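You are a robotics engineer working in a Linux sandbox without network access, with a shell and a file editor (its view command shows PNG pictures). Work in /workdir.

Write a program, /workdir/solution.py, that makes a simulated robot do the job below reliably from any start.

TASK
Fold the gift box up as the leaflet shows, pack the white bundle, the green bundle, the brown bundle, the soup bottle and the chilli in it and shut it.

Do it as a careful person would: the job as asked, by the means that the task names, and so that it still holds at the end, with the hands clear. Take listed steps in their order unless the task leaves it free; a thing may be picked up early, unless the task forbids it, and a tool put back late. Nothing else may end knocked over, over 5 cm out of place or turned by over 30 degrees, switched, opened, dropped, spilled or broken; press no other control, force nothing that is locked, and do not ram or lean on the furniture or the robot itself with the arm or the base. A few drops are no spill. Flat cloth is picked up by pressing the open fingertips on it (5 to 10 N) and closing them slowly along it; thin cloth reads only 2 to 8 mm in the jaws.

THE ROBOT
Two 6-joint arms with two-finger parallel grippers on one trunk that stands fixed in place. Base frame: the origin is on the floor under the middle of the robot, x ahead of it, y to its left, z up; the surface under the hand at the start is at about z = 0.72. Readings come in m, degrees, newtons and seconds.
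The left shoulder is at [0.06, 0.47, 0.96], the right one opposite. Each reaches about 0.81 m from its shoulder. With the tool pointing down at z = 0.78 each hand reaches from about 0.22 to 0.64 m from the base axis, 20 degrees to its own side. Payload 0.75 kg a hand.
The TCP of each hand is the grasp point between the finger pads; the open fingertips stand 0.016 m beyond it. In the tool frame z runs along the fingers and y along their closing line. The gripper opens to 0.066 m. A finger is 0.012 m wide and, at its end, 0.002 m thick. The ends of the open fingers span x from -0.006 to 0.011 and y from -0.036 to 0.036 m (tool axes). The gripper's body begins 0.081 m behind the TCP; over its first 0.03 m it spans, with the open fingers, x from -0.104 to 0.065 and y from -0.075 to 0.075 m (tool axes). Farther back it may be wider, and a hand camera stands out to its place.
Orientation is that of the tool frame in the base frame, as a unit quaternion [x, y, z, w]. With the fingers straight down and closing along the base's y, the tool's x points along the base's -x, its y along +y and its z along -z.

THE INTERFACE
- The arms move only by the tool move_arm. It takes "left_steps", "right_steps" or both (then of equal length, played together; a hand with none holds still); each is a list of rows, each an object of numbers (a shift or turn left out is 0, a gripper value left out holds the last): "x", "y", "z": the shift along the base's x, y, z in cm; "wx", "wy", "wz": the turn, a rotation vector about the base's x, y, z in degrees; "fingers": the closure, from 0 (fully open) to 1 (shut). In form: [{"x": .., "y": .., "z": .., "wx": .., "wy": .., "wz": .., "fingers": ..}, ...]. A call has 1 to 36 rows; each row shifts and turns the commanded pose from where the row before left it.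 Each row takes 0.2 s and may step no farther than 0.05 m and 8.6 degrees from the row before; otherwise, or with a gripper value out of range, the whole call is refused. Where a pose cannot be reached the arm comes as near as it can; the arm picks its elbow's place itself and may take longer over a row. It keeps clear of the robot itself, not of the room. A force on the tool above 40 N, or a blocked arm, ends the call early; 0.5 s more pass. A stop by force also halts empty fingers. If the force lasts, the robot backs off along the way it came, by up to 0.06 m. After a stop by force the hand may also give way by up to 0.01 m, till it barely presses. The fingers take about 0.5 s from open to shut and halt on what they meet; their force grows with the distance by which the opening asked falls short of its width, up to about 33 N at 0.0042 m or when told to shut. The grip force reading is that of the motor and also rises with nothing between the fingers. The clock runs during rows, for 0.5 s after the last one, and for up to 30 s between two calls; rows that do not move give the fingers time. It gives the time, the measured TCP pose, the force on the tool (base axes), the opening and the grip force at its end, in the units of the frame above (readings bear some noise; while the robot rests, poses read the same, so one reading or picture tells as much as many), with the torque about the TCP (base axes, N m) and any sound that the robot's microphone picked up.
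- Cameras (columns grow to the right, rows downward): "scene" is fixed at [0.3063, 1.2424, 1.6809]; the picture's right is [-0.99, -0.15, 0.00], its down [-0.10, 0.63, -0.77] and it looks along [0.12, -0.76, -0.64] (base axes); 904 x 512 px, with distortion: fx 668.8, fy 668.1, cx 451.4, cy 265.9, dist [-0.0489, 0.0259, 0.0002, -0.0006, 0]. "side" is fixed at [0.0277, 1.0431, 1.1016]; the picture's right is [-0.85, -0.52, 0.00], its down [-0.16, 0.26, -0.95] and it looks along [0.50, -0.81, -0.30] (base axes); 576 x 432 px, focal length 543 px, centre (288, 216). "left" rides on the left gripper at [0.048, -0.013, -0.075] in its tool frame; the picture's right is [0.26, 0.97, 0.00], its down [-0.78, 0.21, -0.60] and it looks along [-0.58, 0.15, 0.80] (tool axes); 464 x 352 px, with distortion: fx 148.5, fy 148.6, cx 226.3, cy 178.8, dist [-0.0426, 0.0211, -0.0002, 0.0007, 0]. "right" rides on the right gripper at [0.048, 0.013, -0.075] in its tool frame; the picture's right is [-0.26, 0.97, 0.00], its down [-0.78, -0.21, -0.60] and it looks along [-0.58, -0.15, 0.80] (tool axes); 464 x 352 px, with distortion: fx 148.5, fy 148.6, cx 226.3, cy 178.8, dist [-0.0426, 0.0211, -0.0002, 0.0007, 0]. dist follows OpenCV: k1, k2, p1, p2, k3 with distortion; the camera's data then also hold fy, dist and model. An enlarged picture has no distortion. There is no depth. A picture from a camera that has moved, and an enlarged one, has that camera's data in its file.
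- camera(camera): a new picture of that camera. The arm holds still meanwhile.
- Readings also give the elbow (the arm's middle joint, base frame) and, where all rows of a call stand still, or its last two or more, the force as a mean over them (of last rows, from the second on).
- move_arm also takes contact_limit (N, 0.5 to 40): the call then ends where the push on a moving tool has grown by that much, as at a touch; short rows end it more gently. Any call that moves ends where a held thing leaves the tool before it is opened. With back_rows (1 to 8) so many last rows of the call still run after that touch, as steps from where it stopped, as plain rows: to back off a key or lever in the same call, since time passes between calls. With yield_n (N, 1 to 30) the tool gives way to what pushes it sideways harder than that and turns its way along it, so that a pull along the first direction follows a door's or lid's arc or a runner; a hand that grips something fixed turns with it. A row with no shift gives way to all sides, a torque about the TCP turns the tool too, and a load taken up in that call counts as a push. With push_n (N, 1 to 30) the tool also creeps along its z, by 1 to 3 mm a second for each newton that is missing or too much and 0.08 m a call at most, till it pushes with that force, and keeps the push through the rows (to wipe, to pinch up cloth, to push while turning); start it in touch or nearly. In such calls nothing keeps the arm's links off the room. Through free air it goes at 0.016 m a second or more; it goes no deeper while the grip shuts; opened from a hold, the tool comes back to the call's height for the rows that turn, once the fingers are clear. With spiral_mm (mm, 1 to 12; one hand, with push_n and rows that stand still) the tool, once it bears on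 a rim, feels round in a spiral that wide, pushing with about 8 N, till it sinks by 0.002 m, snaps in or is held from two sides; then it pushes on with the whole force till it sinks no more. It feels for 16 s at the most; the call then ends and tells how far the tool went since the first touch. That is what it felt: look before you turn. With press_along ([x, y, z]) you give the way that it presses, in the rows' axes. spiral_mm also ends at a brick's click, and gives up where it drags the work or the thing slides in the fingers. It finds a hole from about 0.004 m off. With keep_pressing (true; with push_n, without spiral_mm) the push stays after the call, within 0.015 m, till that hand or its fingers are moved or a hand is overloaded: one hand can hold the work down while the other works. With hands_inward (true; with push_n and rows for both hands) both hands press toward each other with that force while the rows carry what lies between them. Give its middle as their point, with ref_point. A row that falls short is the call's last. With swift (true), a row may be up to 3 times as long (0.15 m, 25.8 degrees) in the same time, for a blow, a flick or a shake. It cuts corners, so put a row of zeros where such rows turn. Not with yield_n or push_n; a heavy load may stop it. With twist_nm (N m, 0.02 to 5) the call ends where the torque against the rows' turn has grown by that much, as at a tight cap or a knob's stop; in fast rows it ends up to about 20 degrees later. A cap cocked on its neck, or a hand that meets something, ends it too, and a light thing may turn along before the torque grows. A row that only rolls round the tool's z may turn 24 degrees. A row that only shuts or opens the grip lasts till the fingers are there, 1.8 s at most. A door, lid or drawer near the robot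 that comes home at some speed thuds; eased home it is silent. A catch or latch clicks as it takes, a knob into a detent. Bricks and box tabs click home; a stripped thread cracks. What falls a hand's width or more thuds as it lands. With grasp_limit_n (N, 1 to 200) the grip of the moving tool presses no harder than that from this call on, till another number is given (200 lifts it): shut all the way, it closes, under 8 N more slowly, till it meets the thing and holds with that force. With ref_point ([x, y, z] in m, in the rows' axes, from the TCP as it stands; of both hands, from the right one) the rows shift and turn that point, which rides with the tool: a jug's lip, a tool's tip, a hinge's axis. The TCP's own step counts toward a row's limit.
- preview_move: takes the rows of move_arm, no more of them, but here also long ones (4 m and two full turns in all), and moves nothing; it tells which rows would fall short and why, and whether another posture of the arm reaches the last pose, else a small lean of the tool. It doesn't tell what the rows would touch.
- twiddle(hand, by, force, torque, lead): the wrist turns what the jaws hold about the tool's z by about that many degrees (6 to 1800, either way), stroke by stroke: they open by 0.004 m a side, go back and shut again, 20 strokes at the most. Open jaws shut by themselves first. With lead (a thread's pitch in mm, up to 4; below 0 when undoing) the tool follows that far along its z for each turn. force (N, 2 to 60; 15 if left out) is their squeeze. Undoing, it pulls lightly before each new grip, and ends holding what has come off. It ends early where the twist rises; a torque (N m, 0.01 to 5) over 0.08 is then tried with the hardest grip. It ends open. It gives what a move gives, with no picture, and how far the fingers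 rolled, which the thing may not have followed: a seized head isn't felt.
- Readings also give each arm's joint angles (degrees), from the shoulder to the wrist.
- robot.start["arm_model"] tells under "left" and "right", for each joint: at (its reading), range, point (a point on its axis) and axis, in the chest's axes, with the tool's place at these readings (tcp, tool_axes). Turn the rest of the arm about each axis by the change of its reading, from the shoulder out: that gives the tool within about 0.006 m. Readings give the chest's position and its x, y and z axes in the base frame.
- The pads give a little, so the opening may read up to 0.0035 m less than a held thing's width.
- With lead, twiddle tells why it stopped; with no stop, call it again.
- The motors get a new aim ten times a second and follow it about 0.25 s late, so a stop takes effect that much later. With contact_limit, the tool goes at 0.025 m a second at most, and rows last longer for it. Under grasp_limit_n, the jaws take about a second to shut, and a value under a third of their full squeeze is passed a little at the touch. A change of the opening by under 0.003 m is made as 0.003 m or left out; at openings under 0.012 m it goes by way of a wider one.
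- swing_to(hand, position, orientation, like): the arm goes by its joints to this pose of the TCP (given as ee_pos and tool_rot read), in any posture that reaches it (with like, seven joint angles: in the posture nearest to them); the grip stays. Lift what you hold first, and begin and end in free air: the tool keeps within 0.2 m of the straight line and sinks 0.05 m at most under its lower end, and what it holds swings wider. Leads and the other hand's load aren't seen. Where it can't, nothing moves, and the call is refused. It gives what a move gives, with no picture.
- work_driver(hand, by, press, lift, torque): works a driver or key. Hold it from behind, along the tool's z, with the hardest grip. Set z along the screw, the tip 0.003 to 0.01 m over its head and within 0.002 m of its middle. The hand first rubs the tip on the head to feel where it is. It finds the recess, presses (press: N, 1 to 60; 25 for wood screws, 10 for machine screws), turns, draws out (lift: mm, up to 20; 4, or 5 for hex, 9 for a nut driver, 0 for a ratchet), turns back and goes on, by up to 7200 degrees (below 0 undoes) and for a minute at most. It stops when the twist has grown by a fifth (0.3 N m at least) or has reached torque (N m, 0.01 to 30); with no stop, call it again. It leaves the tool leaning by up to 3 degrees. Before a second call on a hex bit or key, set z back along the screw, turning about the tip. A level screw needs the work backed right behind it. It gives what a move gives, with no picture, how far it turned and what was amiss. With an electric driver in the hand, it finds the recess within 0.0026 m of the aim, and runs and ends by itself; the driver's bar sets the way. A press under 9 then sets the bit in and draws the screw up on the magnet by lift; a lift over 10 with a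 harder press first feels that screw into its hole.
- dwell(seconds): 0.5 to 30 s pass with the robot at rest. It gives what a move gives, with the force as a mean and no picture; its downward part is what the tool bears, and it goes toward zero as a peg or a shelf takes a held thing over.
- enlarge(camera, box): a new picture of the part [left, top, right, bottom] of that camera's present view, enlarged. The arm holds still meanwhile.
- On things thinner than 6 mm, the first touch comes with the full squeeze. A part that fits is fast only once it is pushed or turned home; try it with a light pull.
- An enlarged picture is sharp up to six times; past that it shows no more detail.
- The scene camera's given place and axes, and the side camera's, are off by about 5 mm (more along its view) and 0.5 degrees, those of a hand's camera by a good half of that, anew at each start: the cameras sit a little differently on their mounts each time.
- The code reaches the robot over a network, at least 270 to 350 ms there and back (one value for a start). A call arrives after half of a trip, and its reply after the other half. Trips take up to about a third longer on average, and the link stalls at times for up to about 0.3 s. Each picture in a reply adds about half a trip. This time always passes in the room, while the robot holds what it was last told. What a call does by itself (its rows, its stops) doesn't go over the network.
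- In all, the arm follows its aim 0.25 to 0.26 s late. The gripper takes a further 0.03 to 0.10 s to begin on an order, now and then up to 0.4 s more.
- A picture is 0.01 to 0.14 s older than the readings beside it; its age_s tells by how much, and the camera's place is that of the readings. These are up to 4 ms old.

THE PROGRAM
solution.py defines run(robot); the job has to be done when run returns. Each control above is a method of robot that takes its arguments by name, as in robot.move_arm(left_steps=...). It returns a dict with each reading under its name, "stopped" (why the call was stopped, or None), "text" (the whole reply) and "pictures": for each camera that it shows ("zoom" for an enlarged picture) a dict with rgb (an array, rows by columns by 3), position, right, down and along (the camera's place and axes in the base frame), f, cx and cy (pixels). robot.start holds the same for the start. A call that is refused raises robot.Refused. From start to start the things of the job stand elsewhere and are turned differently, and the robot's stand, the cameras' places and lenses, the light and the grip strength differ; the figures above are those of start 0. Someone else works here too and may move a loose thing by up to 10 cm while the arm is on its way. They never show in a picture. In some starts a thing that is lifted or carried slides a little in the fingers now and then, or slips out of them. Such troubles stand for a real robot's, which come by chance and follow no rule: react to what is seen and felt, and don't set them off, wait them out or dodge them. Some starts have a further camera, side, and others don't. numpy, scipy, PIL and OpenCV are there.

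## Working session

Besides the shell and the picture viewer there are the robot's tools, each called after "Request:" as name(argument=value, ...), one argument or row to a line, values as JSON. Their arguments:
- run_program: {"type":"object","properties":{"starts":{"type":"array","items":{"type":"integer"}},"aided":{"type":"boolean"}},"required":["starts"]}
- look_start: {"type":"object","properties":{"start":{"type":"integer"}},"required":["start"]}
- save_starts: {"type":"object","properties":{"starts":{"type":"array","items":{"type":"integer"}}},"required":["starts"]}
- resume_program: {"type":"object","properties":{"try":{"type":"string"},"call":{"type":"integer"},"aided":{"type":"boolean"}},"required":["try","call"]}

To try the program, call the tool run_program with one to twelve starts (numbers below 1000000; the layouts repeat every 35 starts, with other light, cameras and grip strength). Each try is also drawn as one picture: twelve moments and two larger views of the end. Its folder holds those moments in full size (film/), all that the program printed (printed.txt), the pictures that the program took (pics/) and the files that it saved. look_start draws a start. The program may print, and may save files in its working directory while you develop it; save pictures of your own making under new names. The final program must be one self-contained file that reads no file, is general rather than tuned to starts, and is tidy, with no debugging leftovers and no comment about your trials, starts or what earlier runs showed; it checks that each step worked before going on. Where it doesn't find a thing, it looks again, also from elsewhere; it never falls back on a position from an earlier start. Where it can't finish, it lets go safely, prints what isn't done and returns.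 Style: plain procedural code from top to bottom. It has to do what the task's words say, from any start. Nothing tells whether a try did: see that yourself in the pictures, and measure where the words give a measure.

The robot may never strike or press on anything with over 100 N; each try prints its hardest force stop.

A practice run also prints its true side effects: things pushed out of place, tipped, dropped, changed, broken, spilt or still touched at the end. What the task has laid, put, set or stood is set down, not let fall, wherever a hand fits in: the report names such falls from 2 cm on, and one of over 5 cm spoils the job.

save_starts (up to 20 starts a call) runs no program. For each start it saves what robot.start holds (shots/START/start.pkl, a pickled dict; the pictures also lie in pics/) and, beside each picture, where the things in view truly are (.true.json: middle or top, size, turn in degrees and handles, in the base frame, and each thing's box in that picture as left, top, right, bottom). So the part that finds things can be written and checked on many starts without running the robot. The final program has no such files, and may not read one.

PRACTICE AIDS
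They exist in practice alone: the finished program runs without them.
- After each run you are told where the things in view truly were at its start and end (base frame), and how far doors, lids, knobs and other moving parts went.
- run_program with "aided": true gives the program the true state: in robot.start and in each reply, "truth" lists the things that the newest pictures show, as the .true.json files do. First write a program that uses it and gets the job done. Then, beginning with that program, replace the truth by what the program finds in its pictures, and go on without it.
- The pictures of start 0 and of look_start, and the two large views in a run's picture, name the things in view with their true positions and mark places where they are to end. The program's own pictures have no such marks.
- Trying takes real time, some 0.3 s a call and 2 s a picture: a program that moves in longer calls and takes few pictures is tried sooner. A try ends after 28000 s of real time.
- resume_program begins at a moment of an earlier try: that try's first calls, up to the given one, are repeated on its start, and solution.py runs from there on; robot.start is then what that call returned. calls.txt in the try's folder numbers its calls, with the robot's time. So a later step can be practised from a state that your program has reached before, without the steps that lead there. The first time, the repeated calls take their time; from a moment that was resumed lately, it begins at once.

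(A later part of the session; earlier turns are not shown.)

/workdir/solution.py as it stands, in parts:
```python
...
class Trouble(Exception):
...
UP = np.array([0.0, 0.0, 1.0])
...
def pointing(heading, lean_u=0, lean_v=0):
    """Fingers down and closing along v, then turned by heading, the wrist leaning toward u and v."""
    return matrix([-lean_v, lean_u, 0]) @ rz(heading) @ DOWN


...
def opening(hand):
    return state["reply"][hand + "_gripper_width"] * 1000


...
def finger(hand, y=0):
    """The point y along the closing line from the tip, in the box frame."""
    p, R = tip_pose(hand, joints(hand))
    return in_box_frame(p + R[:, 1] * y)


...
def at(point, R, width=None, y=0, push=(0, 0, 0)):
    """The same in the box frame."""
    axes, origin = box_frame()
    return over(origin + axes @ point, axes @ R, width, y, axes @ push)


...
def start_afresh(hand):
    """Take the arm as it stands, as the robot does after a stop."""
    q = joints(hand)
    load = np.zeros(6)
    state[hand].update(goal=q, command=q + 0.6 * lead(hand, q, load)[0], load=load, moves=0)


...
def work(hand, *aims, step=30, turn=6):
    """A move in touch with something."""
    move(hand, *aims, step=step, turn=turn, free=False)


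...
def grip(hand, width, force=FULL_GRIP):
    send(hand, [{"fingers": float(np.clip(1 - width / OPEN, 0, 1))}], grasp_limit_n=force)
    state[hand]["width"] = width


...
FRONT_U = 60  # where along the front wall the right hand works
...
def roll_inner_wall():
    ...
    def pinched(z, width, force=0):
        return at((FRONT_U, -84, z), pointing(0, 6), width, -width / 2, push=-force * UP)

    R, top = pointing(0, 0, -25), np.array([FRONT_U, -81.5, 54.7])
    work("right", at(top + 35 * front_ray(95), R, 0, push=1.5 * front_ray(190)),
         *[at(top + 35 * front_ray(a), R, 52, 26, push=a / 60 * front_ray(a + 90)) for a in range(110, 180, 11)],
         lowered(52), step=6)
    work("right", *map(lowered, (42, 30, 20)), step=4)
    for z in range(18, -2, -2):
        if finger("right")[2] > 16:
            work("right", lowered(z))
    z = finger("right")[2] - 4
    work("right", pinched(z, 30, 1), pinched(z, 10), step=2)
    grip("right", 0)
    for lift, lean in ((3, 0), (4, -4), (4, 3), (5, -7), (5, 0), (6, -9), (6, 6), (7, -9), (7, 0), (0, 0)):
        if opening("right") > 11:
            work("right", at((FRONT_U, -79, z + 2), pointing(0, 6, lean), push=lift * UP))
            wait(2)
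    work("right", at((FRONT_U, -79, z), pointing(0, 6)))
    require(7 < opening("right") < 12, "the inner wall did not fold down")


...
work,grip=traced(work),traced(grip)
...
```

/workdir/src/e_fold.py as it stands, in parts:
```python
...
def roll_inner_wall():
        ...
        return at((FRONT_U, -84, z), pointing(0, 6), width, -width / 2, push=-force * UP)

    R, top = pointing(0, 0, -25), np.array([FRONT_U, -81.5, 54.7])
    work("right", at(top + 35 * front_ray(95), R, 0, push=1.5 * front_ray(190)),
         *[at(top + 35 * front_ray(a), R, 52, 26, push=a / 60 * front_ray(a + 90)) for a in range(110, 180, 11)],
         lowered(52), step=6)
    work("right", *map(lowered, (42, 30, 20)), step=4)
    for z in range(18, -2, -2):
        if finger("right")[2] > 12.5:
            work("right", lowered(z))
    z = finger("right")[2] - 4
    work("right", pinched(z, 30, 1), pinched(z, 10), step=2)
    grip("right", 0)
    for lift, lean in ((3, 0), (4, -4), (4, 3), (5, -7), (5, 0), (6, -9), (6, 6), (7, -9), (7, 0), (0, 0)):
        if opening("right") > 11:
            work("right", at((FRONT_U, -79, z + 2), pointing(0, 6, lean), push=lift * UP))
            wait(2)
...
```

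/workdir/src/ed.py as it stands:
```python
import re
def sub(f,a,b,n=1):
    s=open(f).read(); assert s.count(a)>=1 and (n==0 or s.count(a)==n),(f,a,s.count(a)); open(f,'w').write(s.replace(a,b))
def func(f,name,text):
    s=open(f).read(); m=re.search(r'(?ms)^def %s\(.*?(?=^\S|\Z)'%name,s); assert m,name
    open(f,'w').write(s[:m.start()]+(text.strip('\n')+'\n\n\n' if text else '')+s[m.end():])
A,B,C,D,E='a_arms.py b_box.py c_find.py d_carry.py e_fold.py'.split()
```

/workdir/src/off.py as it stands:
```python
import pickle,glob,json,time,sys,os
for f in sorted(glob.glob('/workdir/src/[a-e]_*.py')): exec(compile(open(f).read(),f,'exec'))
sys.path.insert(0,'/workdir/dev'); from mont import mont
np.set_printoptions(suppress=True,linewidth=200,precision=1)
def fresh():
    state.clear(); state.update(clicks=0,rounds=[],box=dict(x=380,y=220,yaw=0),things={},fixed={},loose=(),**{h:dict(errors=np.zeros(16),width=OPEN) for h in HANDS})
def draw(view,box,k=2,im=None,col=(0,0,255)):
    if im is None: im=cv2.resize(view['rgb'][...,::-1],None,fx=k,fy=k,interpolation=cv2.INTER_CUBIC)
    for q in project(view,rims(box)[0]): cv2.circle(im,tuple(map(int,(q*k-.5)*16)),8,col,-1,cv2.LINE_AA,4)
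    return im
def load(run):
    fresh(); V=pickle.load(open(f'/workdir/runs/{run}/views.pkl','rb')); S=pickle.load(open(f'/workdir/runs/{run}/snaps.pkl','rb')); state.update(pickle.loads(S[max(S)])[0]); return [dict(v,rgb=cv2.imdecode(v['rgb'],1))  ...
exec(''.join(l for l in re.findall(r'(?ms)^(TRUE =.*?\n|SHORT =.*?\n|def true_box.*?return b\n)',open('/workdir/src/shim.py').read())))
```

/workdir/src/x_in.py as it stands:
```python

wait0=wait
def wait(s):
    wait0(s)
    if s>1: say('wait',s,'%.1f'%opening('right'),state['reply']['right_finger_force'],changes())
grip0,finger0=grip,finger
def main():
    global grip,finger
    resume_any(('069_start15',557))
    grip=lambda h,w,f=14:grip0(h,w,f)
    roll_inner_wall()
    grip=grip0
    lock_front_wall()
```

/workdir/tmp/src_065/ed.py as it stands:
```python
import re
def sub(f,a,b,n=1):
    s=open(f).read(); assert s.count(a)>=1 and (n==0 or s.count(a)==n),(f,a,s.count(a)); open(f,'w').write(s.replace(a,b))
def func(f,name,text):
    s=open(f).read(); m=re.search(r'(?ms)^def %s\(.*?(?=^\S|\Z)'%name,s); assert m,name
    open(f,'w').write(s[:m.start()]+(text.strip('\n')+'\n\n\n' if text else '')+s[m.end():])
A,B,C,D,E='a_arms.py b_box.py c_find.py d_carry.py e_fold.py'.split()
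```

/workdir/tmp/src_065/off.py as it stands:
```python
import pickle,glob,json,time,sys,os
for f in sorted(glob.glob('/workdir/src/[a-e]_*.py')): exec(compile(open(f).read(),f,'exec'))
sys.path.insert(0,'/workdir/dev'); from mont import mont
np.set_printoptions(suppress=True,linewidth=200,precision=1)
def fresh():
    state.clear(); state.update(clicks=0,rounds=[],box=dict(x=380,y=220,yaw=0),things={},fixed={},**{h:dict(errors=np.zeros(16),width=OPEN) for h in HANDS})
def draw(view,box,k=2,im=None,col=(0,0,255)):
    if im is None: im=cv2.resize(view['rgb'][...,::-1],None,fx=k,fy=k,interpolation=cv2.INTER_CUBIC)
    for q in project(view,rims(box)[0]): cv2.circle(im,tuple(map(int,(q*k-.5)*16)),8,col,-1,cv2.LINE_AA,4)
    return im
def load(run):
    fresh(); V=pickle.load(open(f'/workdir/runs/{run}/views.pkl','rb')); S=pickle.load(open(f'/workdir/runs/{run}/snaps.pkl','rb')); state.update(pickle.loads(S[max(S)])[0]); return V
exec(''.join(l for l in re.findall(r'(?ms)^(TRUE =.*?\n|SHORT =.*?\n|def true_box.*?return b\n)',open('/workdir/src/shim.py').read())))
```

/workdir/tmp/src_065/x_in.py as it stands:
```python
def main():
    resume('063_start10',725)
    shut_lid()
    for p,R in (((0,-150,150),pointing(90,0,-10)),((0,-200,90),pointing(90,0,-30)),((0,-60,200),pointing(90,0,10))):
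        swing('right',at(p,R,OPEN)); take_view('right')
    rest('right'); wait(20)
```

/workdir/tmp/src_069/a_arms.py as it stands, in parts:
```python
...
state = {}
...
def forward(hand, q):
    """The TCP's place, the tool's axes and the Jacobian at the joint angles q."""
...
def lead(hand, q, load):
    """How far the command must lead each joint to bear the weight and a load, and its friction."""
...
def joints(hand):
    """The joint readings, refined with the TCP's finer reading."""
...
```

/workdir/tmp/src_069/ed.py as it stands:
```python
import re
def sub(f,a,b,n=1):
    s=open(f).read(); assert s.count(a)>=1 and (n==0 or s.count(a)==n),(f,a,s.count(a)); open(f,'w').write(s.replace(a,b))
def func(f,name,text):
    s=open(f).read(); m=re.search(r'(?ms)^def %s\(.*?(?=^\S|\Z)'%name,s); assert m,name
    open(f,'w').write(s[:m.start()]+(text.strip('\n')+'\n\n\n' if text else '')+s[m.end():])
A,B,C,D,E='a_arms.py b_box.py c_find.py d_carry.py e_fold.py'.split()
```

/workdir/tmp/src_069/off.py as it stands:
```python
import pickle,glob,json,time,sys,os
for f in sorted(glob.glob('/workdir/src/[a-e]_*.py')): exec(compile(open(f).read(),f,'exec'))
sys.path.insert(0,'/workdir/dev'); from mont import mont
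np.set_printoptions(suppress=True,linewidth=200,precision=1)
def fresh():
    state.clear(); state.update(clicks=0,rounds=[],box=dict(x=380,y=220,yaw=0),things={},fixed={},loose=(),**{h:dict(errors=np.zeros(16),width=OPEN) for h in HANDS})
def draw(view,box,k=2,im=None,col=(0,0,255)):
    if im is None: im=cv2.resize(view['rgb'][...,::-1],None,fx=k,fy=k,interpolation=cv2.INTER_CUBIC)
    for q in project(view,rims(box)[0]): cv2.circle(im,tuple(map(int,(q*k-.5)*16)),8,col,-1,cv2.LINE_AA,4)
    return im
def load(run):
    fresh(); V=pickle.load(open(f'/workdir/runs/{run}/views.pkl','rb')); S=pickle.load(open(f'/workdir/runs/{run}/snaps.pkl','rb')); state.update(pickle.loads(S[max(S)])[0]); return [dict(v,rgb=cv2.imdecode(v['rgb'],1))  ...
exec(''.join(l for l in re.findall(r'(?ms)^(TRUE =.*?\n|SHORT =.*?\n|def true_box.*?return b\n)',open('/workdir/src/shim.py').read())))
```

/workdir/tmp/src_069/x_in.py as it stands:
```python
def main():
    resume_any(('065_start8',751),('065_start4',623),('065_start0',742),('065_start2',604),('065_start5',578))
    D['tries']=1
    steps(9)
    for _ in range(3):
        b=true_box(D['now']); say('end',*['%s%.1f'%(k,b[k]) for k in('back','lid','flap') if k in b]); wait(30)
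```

```bash
cd /workdir; dev/last
```

```text
/workdir/runs/072_start15
558 roll_inne:13 R(59 -64 42.9) e(-1 2 0) f(1 0 -5) w48.7 [383,-26,0,t0] Fr90 To65 In35 FS88 FBE84 FFE91 NS88 NBE83
559 roll_inne:16 R(61 -61 22.5) e(1 3 3) f(0 0 -6) w41.2 To97 In38 FS90 FFE90 NS90
560 roll_inne:19 R(61 -61 19.9) e(1 3 2) f(1 0 -6) w41.2 To98 In40
561 roll_inne:19 R(61 -61 18.8) e(1 3 3) f(1 0 -7) w41.5 
562 roll_inne:19 R(62 -61 18.3) e(2 3 4) f(1 0 -8) w41.8 
563 roll_inne:19 R(62 -61 15.5) e(2 3 3) f(0 0 -7) w41.5 In43
564 roll_inne:21 R(60 -71 12.5) e(0 8 1) f(-1 -2 0) w24.2 [382,-27,-1,t0] Fr89 To96 In64
565 <lambda>:0 R(59 -71 12.6) e(-1 8 1) f(-1 -2 0) w23.9 [382,-28,-1,t0]
566 roll_inne:25 R(57 -73 12.9) e(-3 6 -1) f(0 -1 3) w23.9 [380,-28,-2,t0]
wait 2 23.6 12.8 [380,-29,-2,t0] To95 In66
568 roll_inne:25 R(57 -74 13.8) e(-3 5 0) f(1 -1 3) w22.9 
wait 2 22.6 13.2 To94 In67
570 roll_inne:25 R(58 -74 15.5) e(-2 5 2) f(2 1 0) w23.2 
wait 2 22.9 13.3 To93 In68
572 roll_inne:25 R(58 -74 17.0) e(-2 5 4) f(1 0 2) w21.1 [380,-28,-2,t0] In69
wait 2 21.1 13.0 To92
574 roll_inne:25 R(58 -75 18.3) e(-2 4 5) f(1 0 0) w21.1 
wait 2 21.1 13.4 [381,-28,-2,t0] In70
576 roll_inne:25 R(59 -75 19.7) e(-1 4 6) f(1 0 1) w19.8 [381,-28,-1,t0] To91 In71
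wait 2 19.8 13.1 
578 roll_inne:25 R(60 -75 20.7) e(0 4 7) f(1 1 -1) w21.4 To89 In73
wait 2 21.1 13.4 In74
580 roll_inne:25 R(60 -75 22.9) e(0 4 9) f(2 1 -1) w18.0 To88 In75
wait 2 18.0 12.8 
582 roll_inne:25 R(61 -75 22.2) e(1 4 9) f(1 1 -1) w18.6 In76
wait 2 18.6 13.8 
584 roll_inne:25 R(61 -75 22.2) e(1 4 9) f(1 1 -8) w18.6 
wait 2 18.6 13.7 To87
586 roll_inne:27 R(61 -75 22.1) e(1 4 11) f(2 1 -9) w18.6 In77
FAIL 586 Trouble('the inner wall did not fold down') roll_inner_wall:1309 require:25 
```

```bash
cd /workdir/src; python3 - <<'E'
exec(open('ed.py').read())
sub(E,'''    z = finger("right")[2] - 4
    work("right", pinched(z, 30, 1), pinched(z, 10), step=2)
    grip("right", 0)
    for lift, lean in ((3, 0), (4, -4), (4, 3), (5, -7), (5, 0), (6, -9), (6, 6), (7, -9), (7, 0), (0, 0)):
        if opening("right") > 11:
            work("right", at((FRONT_U, -79, z + 2), pointing(0, 6, lean), push=lift * UP))
            wait(2)
    work("right", at((FRONT_U, -79, z), pointing(0, 6)))
''','''    work("right", pinched(finger("right")[2] - 4, 31, 1), pinched(3, 31, 4), step=2)
    z = finger("right")[2]
    work("right", pinched(z + 1, 31), pinched(z + 1, 10), step=2)
    grip("right", 0)
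    for lift, lean in ((2, 0), (4, 0), (3, -4), (5, 0), (3, -8), (6, 0), (0, -8), (0, 0)):
        if opening("right") > 11:
            work("right", at((FRONT_U, -79, z + 1), pointing(0, 6, lean), push=lift * UP))
            wait(3)
    work("right", at((FRONT_U, -79, z + 1), pointing(0, 6)))
''')
E
./mk x_in.py; sed -i 's/\[2\] > 12.5:/[2] > 16:/' ../solution.py
```

```text
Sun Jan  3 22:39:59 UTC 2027
```

Request:
resume_program(
  try="069_start15",
  call=557,
  aided=true,
)

```text
start 15: the program ran to its end; ended at 1392 s after 27 calls; force stops 0; side effects: gift box front is still touched; gift box inner is still touched; picture: runs/073_start15/film.png
truly, at the start (base frame, m): gift box middle [0.42, 0.267, 0.721], turned 4.0 degrees; white bundle middle [0.402, -0.018, 0.73], turned -1.0 degrees; gift box inside top [0.42, 0.269, 0.723], turned 4.0 degrees; green bundle middle [0.333, -0.115, 0.73], turned 10.0 degrees; brown bundle middle [0.437, -0.28, 0.73], turned 95.0 degrees; soup bottle middle [0.552, -0.156, 0.732], turned 3.0 degrees; chilli middle [0.533, 0.023, 0.733], turned 29.0 degrees; gift box front wall middle [0.427, 0.159, 0.721], turned to -0.0 degrees (shut 90.0, open 0.0); gift box left front ear middle [0.3, 0.151, 0.721], turned to -0.0 degrees (shut 90.0, open 0.0); gift box left side middle [0.292, 0.258, 0.721], turned to 0.0 degrees (shut 90.0, open 0.0); gift box wall top middle [0.429, 0.129, 0.721], turned to -0.0 degrees (shut 90.0, open 0.0); gift box inner wall middle [0.431, 0.1, 0.721], turned to -0.0 degrees (shut 90.0, open 0.0); gift box back wall middle [0.412, 0.375, 0.721], turned to -0.0 degrees (shut 90.0, open 0.0); gift box left back ear middle [0.285, 0.366, 0.721], turned to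 0.0 degrees (shut 90.0, open 0.0); gift box right front ear middle [0.555, 0.169, 0.721], turned to -0.0 degrees (shut 90.0, open 0.0); gift box right side middle [0.548, 0.276, 0.721], turned to 0.0 degrees (shut 90.0, open 0.0)
truly, at the end (base frame, m): gift box middle [0.385, -0.031, 0.721], turned -1.0 degrees; white bundle middle [0.415, -0.551, 0.73], turned -92.0 degrees; gift box inside top [0.385, -0.029, 0.723], turned -1.0 degrees; green bundle middle [0.353, -0.554, 0.73], turned 89.0 degrees; brown bundle middle [0.293, -0.549, 0.73], turned 89.0 degrees; soup bottle middle [0.474, -0.562, 0.732], turned 87.0 degrees; chilli middle [0.508, -0.483, 0.733], turned 57.0 degrees; gift box right front ear middle [0.456, -0.11, 0.748], turned to 89.5 degrees (shut 90.0, open 0.0); gift box inner wall middle [0.384, -0.1, 0.75], turned to 87.0 degrees (shut 90.0, open 0.0); gift box front wall middle [0.384, -0.113, 0.748], turned to 88.8 degrees (shut 90.0, open 0.0); gift box wall top middle [0.384, -0.11, 0.775], turned to 80.4 degrees (shut 90.0, open 0.0); gift box back wall middle [0.387, 0.078, 0.721], turned to 0.0 degrees (shut 90.0, open 0.0); gift box right side middle [0.486, -0.032, 0.748], turned to 90.0 degrees (shut 90.0, open 0.0); gift box left back ear middle [0.314, 0.052, 0.748], turned to 83.3 degrees (shut 90.0, open 0.0); gift box right back ear middle [0.458, 0.05, 0.748], turned to 83.5 degrees (shut 90.0, open 0.0); gift box left side middle [0.283, -0.029, 0.748], turned to 90.0 degrees (shut 90.0, open 0.0)
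truly, parts that move: gift box front wall turns from 90 (shut) to 0 (open) degrees: -0 at the start, -0 to 90.5 on the way, 88.8 at the end; gift box left front ear turns from 90 (shut) to 0 (open) degrees: -0 at the start, -0 to -0 on the way, -0 at the end; gift box left side turns from 90 (shut) to 0 (open) degrees: 0 at the start, 0 to 90 on the way, 90 at the end; gift box wall top turns from 90 (shut) to 0 (open) degrees: -0 at the start, -0 to 97.8 on the way, 80.4 at the end; gift box inner wall turns from 90 (shut) to 0 (open) degrees: -0 at the start, -0 to 87 on the way, 87 at the end; gift box back wall turns from 90 (shut) to 0 (open) degrees: -0 at the start, -0.7 to 1.7 on the way, 0 at the end; gift box left back ear turns from 90 (shut) to 0 (open) degrees: 0 at the start, 0 to 83.3 on the way, 83.3 at the end; gift box right front ear turns from 90 (shut) to 0 (open) degrees: -0 at the start, -0 to 90.6 on the way, 89.5 at the end
```

```bash
cd /workdir; dev/last | tail -n +6
```

```text
562 roll_inne:19 R(61 -61 16.8) e(1 3 3) f(1 0 -6) w41.2 In42
563 roll_inne:19 R(62 -60 15.7) e(2 3 4) f(0 0 -7) w41.5 
564 ! ['stopped in row 6 (right hand): the held thing left the tool; the commanded pose is now the measured one']
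565 roll_inne:20 R(63 -66 8.3) e(3 2 5) f(0 0 -8) w30.7 To97 In58
566 roll_inne:22 R(58 -73 13.3) e(-2 6 4) f(0 -1 -2) w24.8 [381,-29,-2,t1] Fr89 To96 In64 Ba1
567 <lambda>:0 R(58 -73 13.4) e(-2 6 4) f(0 -1 -2) w24.5 
568 roll_inne:26 R(58 -73 13.7) e(-2 6 4) f(0 -1 0) w24.5 In65
wait 3 24.2 12.7 To94 In66
570 roll_inne:26 R(58 -74 14.7) e(-2 5 5) f(0 -1 0) w24.2 [380,-30,-2,t2] In67 Ba2
wait 3 23.6 13.4 To93 In68
572 roll_inne:26 R(59 -74 15.6) e(-1 5 6) f(1 0 -2) w23.2 [381,-29,-2,t2] In69
wait 3 22.9 13.2 To92 In70
574 roll_inne:26 R(60 -74 16.3) e(0 5 7) f(0 0 -1) w22.6 [382,-29,-1,t2]
wait 3 22.3 12.2 To91 In72
576 roll_inne:26 R(62 -75 17.5) e(2 4 8) f(0 0 -3) w20.8 [383,-30,-1,t1] To88 In76 Ba1
wait 3 20.1 13.3 To86 In78 Ba2
578 roll_inne:26 R(63 -75 18.9) e(3 4 10) f(-1 -1 0) w19.8 [384,-29,-1,t1] In79 Ba1
wait 3 19.8 13.7 To85 In80
580 roll_inne:26 R(64 -78 15.9) e(4 1 7) f(0 0 -4) w18.3 [385,-32,-1,t0] To83 In83
wait 3 18.3 12.1 To82 In84
582 roll_inne:26 R(64 -78 16.2) e(4 1 7) f(-1 0 -5) w18.0 [385,-31,-1,t0] To81 In86
wait 3 18.0 12.9 In87
584 roll_inne:28 R(64 -78 16.2) e(4 1 7) f(0 0 -5) w17.7 To80
FAIL 584 Trouble('the inner wall did not fold down') roll_inner_wall:1310 require:25 
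```

```bash
cd /workdir; grep -h -A1 "held thing left" runs/06[5-9]_*/out.txt runs/07*/out.txt | grep -v "^--" | grep -v "held thing" | awk '{print $2}' | sort | uniq -c; grep -B1 -A3 "held thing left" runs/06[89]_*/out.txt | cut -d/ -f2,3 | sed 's/out.txt//; s/; the commanded.*//' | cut -c1-130 | head -70
```

```text
      1 look_at_t:7
      3 roll_inne:20
      1 set_down:6
069_start10/-158 take:8 R(-291 -301 8.1) e(1 1 -1) f(-1 -1 2) w22.6 
069_start10/:160 ! ['stopped in row 12 (right hand): the held thing left the tool
069_start10/-166 look_at_t:7 spot brown bundle [ 312.5 -325.   120. ] 0.23@4
069_start10/-166 plan right brown bundle [ 312. -325.  120.] [300.   0.   0.] [ 370. -430.  315.]
069_start10/-169 look_at_t:7 spot brown bundle [ 314.5 -327.   300. ] 0.30@8
--
069_start15/-563 roll_inne:20 R(60 -61 13.3) e(0 3 1) f(1 0 -6) w41.2 In45
069_start15/:564 ! ['stopped in row 1 (right hand): the held thing left the tool
069_start15/-565 roll_inne:20 R(60 -61 13.2) e(0 3 3) f(-1 -1 -6) w41.2 
069_start15/-566 roll_inne:20 R(60 -61 13.3) e(0 3 5) f(0 -1 -7) w41.2 
069_start15/-567 roll_inne:20 R(60 -61 11.1) e(0 3 5) f(-1 -1 -7) w41.2 In46
--
069_start37/-579 roll_inne:20 R(61 -62 16.7) e(1 2 1) f(0 0 -5) w41.4 [383,-25,1,t0] To97 In44
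069_start37/:580 ! ['stopped in row 1 (right hand): the held thing left the tool
069_start37/-581 roll_inne:20 R(60 -61 16.3) e(0 2 2) f(-1 -1 -5) w41.4 In43
069_start37/-582 roll_inne:20 R(60 -61 16.3) e(0 2 4) f(0 0 -7) w41.3 
069_start37/-583 roll_inne:20 R(60 -61 15.3) e(0 2 5) f(0 0 -8) w41.0 To98 In44
--
069_start39/-574 aim_into_:4 spot white bundle [-4.3  3.8  4.5] 0.05@8
069_start39/:576 ! ['stopped in row 5 (right hand): the held thing left the tool
069_start39/-578 set_down:6 R(1 -41 15.0) e(1 1 3) f(0 0 -3) w17.1 [394,-56,2,t0] Fl54 FS89 NBE84
069_start39/-582 look_at_t:7 spot white bundle [ 0.2 -0.2 -1.5] 0.25@4
069_start39/-592 bring:36 see r 132
```

```bash
cd /workdir/src; cat > t1.py <<'E'
exec(open('off.py').read()); np.set_printoptions(precision=2)
for d in sorted(glob.glob('/workdir/runs/0[4-7]*')):
    try:
        N=[(int(l.split()[0]),'left' if 'left hand' in l else 'right',l[20:75]) for l in open(d+'/out.txt') if 'held thing left' in l or 'out of reach' in l]
        if not N: continue
        S=pickle.load(open(d+'/snaps.pkl','rb'))
    except Exception: continue
    for n,h,l in N[:4]:
      for k in sorted(k for k in S if k>n)[:1]:
        fresh(); state.update(pickle.loads(S[k])[0]); q=joints(h); g=state[h]['goal']
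        print(d[-11:],n,k,l,(q-g)[1:5],lead(h,g,np.zeros(6))[0][1:5],(forward(h,q)[0]-forward(h,g)[0]).round(1))
E
python3 t1.py
```

```text
/048_start6 135 137 ow 1 (right hand): the held thing left the tool; the co [ 0.2  -1.67 -0.06  0.57] [-1.58 -0.48 -0.02 -0.43] [ 5.6 -1.4  8.2]
049_start10 486 487 ow 13 (right hand): the held thing left the tool; the c [-0.28 -0.03 -0.18 -0.15] [-1.5  -0.49 -0.03 -0.01] [ 3.  -0.4  2.9]
069_start10 160 161 ow 12 (right hand): the held thing left the tool; the c [-0.03 -0.16  0.22 -0.05] [-0.84 -0.36 -0.02 -0.01] [1.3 0.8 0.7]
069_start15 564 565 ow 1 (right hand): the held thing left the tool; the co [-0.45  0.22  0.24 -0.34] [-1.52 -0.51  0.07  0.12] [-0.1  2.6  3.2]
069_start17 673 674 t of reach, approached as far as the arm can: row 1 (ro [-0.16  0.01 -0.28  0.15] [-0.97 -0.29 -0.02  0.04] [ 0.  -0.1  1. ]
069_start17 695 696 t of reach, approached as far as the arm can: row 1 (ro [-0.16  0.01 -0.08  0.15] [-0.97 -0.29 -0.02  0.04] [ 0.  -0.1  1. ]
069_start17 717 718 t of reach, approached as far as the arm can: row 1 (ro [-0.1  -0.12 -0.28  0.35] [-0.97 -0.29 -0.02  0.03] [ 0.1 -0.2  1. ]
/069_start3 418 419 t of reach, approached as far as the arm can: row 8 (ro [-0.24 -0.04 -0.03  0.17] [-0.54 -0.41  0.04  0.28] [-0.   0.2  0.9]
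/069_start3 427 428 t of reach, approached as far as the arm can: row 30 (r [-0.2   0.11  0.18  0.08] [-0.52 -0.42  0.03  0.29] [-0.8 -0.1  0.3]
/069_start3 436 437 t of reach, approached as far as the arm can: row 30 (r [-0.25 -0.   -0.02  0.28] [-0.52 -0.41  0.03  0.29] [-0.5 -0.2  0.9]
069_start37 580 581 ow 1 (right hand): the held thing left the tool; the co [-0.29  0.08  0.02 -0.32] [-1.51 -0.5   0.02  0.07] [0.2 2.3 2.4]
069_start39 576 577 ow 5 (right hand): the held thing left the tool; the co [-0.35 -0.02  0.    0.13] [-1.28 -0.42  0.01  0.01] [0.4 1.  3. ]
073_start15 564 565 ow 6 (right hand): the held thing left the tool; the co [-0.28 -0.57  0.03  0.16] [-1.51 -0.51  0.07  0.12] [2.9 2.2 5.2]
```

```bash
cd /workdir/src; python3 - <<'E'
exec(open('ed.py').read())
sub(A,'q + 0.6 * lead','q + 0.8 * lead')
sub(E,'''    z = finger("right")[2]
    work("right", pinched(z + 1, 31), pinched(z + 1, 10), step=2)''','''    z = finger("right")[2]
    work("right", pinched(z - 1, 10), step=2)''')
sub(E,'at((FRONT_U, -79, z + 1), pointing(0, 6','at((FRONT_U, -79, z), pointing(0, 6',2)
E
./mk x_in.py; sed -i 's/\[2\] > 12.5:/[2] > 16:/' ../solution.py
```

```text
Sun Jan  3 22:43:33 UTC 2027
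```

Request:
resume_program(
  try="069_start15",
  call=557,
  aided=true,
)

```text
start 15: the program ran to its end; ended at 1416 s after 40 calls; force stops 0; side effects: none; picture: runs/074_start15/film.png
truly, at the start (base frame, m): gift box middle [0.42, 0.267, 0.721], turned 4.0 degrees; white bundle middle [0.402, -0.018, 0.73], turned -1.0 degrees; gift box inside top [0.42, 0.269, 0.723], turned 4.0 degrees; green bundle middle [0.333, -0.115, 0.73], turned 10.0 degrees; brown bundle middle [0.437, -0.28, 0.73], turned 95.0 degrees; soup bottle middle [0.552, -0.156, 0.732], turned 3.0 degrees; chilli middle [0.533, 0.023, 0.733], turned 29.0 degrees; gift box front wall middle [0.427, 0.159, 0.721], turned to -0.0 degrees (shut 90.0, open 0.0); gift box left front ear middle [0.3, 0.151, 0.721], turned to -0.0 degrees (shut 90.0, open 0.0); gift box left side middle [0.292, 0.258, 0.721], turned to 0.0 degrees (shut 90.0, open 0.0); gift box wall top middle [0.429, 0.129, 0.721], turned to -0.0 degrees (shut 90.0, open 0.0); gift box inner wall middle [0.431, 0.1, 0.721], turned to -0.0 degrees (shut 90.0, open 0.0); gift box back wall middle [0.412, 0.375, 0.721], turned to -0.0 degrees (shut 90.0, open 0.0); gift box left back ear middle [0.285, 0.366, 0.721], turned to 0.0 degrees (shut 90.0, open 0.0); gift box right front ear middle [0.555, 0.169, 0.721], turned to -0.0 degrees (shut 90.0, open 0.0); gift box right side middle [0.548, 0.276, 0.721], turned to 0.0 degrees (shut 90.0, open 0.0)
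truly, at the end (base frame, m): gift box middle [0.384, -0.028, 0.722], turned -1.0 degrees; white bundle middle [0.415, -0.551, 0.73], turned -92.0 degrees; gift box inside top [0.384, -0.026, 0.723], turned -1.0 degrees; green bundle middle [0.353, -0.554, 0.73], turned 89.0 degrees; brown bundle middle [0.293, -0.549, 0.73], turned 89.0 degrees; soup bottle middle [0.474, -0.562, 0.732], turned 87.0 degrees; chilli middle [0.508, -0.483, 0.733], turned 57.0 degrees; gift box wall top middle [0.383, -0.106, 0.775], turned to 83.0 degrees (shut 90.0, open 0.0); gift box right front ear middle [0.455, -0.107, 0.748], turned to 89.6 degrees (shut 90.0, open 0.0); gift box left front ear middle [0.311, -0.105, 0.748], turned to 89.6 degrees (shut 90.0, open 0.0); gift box inner wall middle [0.383, -0.102, 0.749], turned to 96.2 degrees (shut 90.0, open 0.0); gift box front wall middle [0.383, -0.109, 0.748], turned to 89.5 degrees (shut 90.0, open 0.0); gift box right side middle [0.485, -0.029, 0.748], turned to 90.0 degrees (shut 90.0, open 0.0); gift box left side middle [0.282, -0.026, 0.748], turned to 90.0 degrees (shut 90.0, open 0.0); gift box right back ear middle [0.457, 0.053, 0.748], turned to 83.4 degrees (shut 90.0, open 0.0); gift box left back ear middle [0.312, 0.055, 0.748], turned to 83.3 degrees (shut 90.0, open 0.0)
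truly, parts that move: gift box front wall turns from 90 (shut) to 0 (open) degrees: -0 at the start, -0 to 90.5 on the way, 89.5 at the end; gift box left front ear turns from 90 (shut) to 0 (open) degrees: -0 at the start, -0 to 90.1 on the way, 89.6 at the end; gift box left side turns from 90 (shut) to 0 (open) degrees: 0 at the start, 0 to 90 on the way, 90 at the end; gift box wall top turns from 90 (shut) to 0 (open) degrees: -0 at the start, -0 to 97.8 on the way, 83 at the end; gift box inner wall turns from 90 (shut) to 0 (open) degrees: -0 at the start, -0 to 109.3 on the way, 96.2 at the end; gift box back wall turns from 90 (shut) to 0 (open) degrees: -0 at the start, -0.9 to 1.8 on the way, -0 at the end; gift box left back ear turns from 90 (shut) to 0 (open) degrees: 0 at the start, 0 to 83.3 on the way, 83.3 at the end; gift box right front ear turns from 90 (shut) to 0 (open) degrees: -0 at the start, -0 to 90.6 on the way, 89.6 at the end
```

```bash
cd /workdir; dev/last | tail -n +6
```

```text
562 roll_inne:19 R(61 -62 16.8) e(1 2 3) f(1 1 -7) w39.7 In44
563 roll_inne:19 R(61 -61 14.5) e(1 2 3) f(1 1 -7) w39.7 In45
564 ! ['stopped in row 6 (right hand): the held thing left the tool; the commanded pose is now the measured one']
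565 roll_inne:20 R(61 -67 4.9) e(1 2 2) f(0 0 -6) w30.1 In60
566 roll_inne:22 R(57 -73 5.6) e(-3 6 2) f(0 -1 -1) w27.0 [381,-30,-1,t0] Fr89 To96 In64
567 <lambda>:0 R(57 -73 5.6) e(-3 6 2) f(0 -1 -1) w26.7 In65
568 roll_inne:26 R(57 -74 6.9) e(-3 5 2) f(0 -1 1) w26.4 [380,-31,-2,t1] To95 In66 Ba1
wait 3 25.7 13.0 To93 In69
570 roll_inne:26 R(57 -75 9.0) e(-3 4 4) f(0 -1 1) w25.4 [381,-31,-2,t2] To92 Ba2
wait 3 23.2 12.6 To87 In78
572 roll_inne:26 R(59 -75 9.7) e(-1 4 5) f(0 -1 0) w21.7 [382,-31,-1,t2] To84 In81
wait 3 21.4 12.6 To83 In83
574 roll_inne:26 R(61 -76 10.4) e(1 3 5) f(0 0 1) w21.1 [383,-31,-1,t1] Ba1
wait 3 20.8 13.3 To82 In84
576 roll_inne:26 R(62 -78 10.2) e(2 1 5) f(0 0 -1) w17.7 [384,-32,-1,t1] To77 In93
wait 3 17.4 12.2 [385,-32,-1,t1] To76 In94
578 roll_inne:26 R(62 -76 11.8) e(2 3 7) f(0 0 1) w17.0 [384,-29,-1,t1]
wait 3 15.5 12.4 To74 In98
580 roll_inne:26 R(61 -79 9.1) e(1 0 4) f(0 0 -3) w13.6 [384,-31,-1,t1] To71 In103 Ba-1
wait 3 13.6 12.3 [384,-30,-1,t1] Fr90 In104
582 roll_inne:26 R(62 -79 8.5) e(2 0 4) f(0 0 -3) w13.0 [384,-30,0,t0]
wait 3 8.7 13.0 [384,-29,0,t0] In109
584 roll_inne:28 R(62 -79 8.2) e(2 0 3) f(0 0 -3) w8.7 
588 hold_wall:4 see l 253/0.99 [ 0.6 -1.6  0.6] 
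590 hold_wall:6 L(-66 -82 59.0) e(2 -3 5) f(0 0 -6) w0.0 [384,-28,0,t0] To72 NFE90
591 hold_wall:8 L(-66 -82 58.7) e(0 0 1) f(0 1 -10) w0.0 In108 FBE83
592 lock_fron:6 R(61 -77 7.2) e(2 0 2) f(0 0 -2) w9.3 [384,-28,-1,t0] To80 In100
593 ! ['heard: click, click']
593 lock_fron:7 L(-67 -80 57.5) e(0 1 1) f(1 -2 -21) w0.0 
594 lock_fron:8 R(61 -75 7.2) e(2 2 2) f(-1 -1 -1) w13.3 To83 In96
596 lock_fron:14 R(61 -75 7.1) e(2 2 2) f(-1 -1 -1) w30.1 
DONE 597 t1416 {'x': 384, 'y': -28, 'yaw': -1, 'Fr': 90, 'To': 83, 'In': 96, 'FS': 90, 'FBE': 83, 'FFE': 90, 'NS': 90, 'NBE': 83, 'NFE': 90}
```

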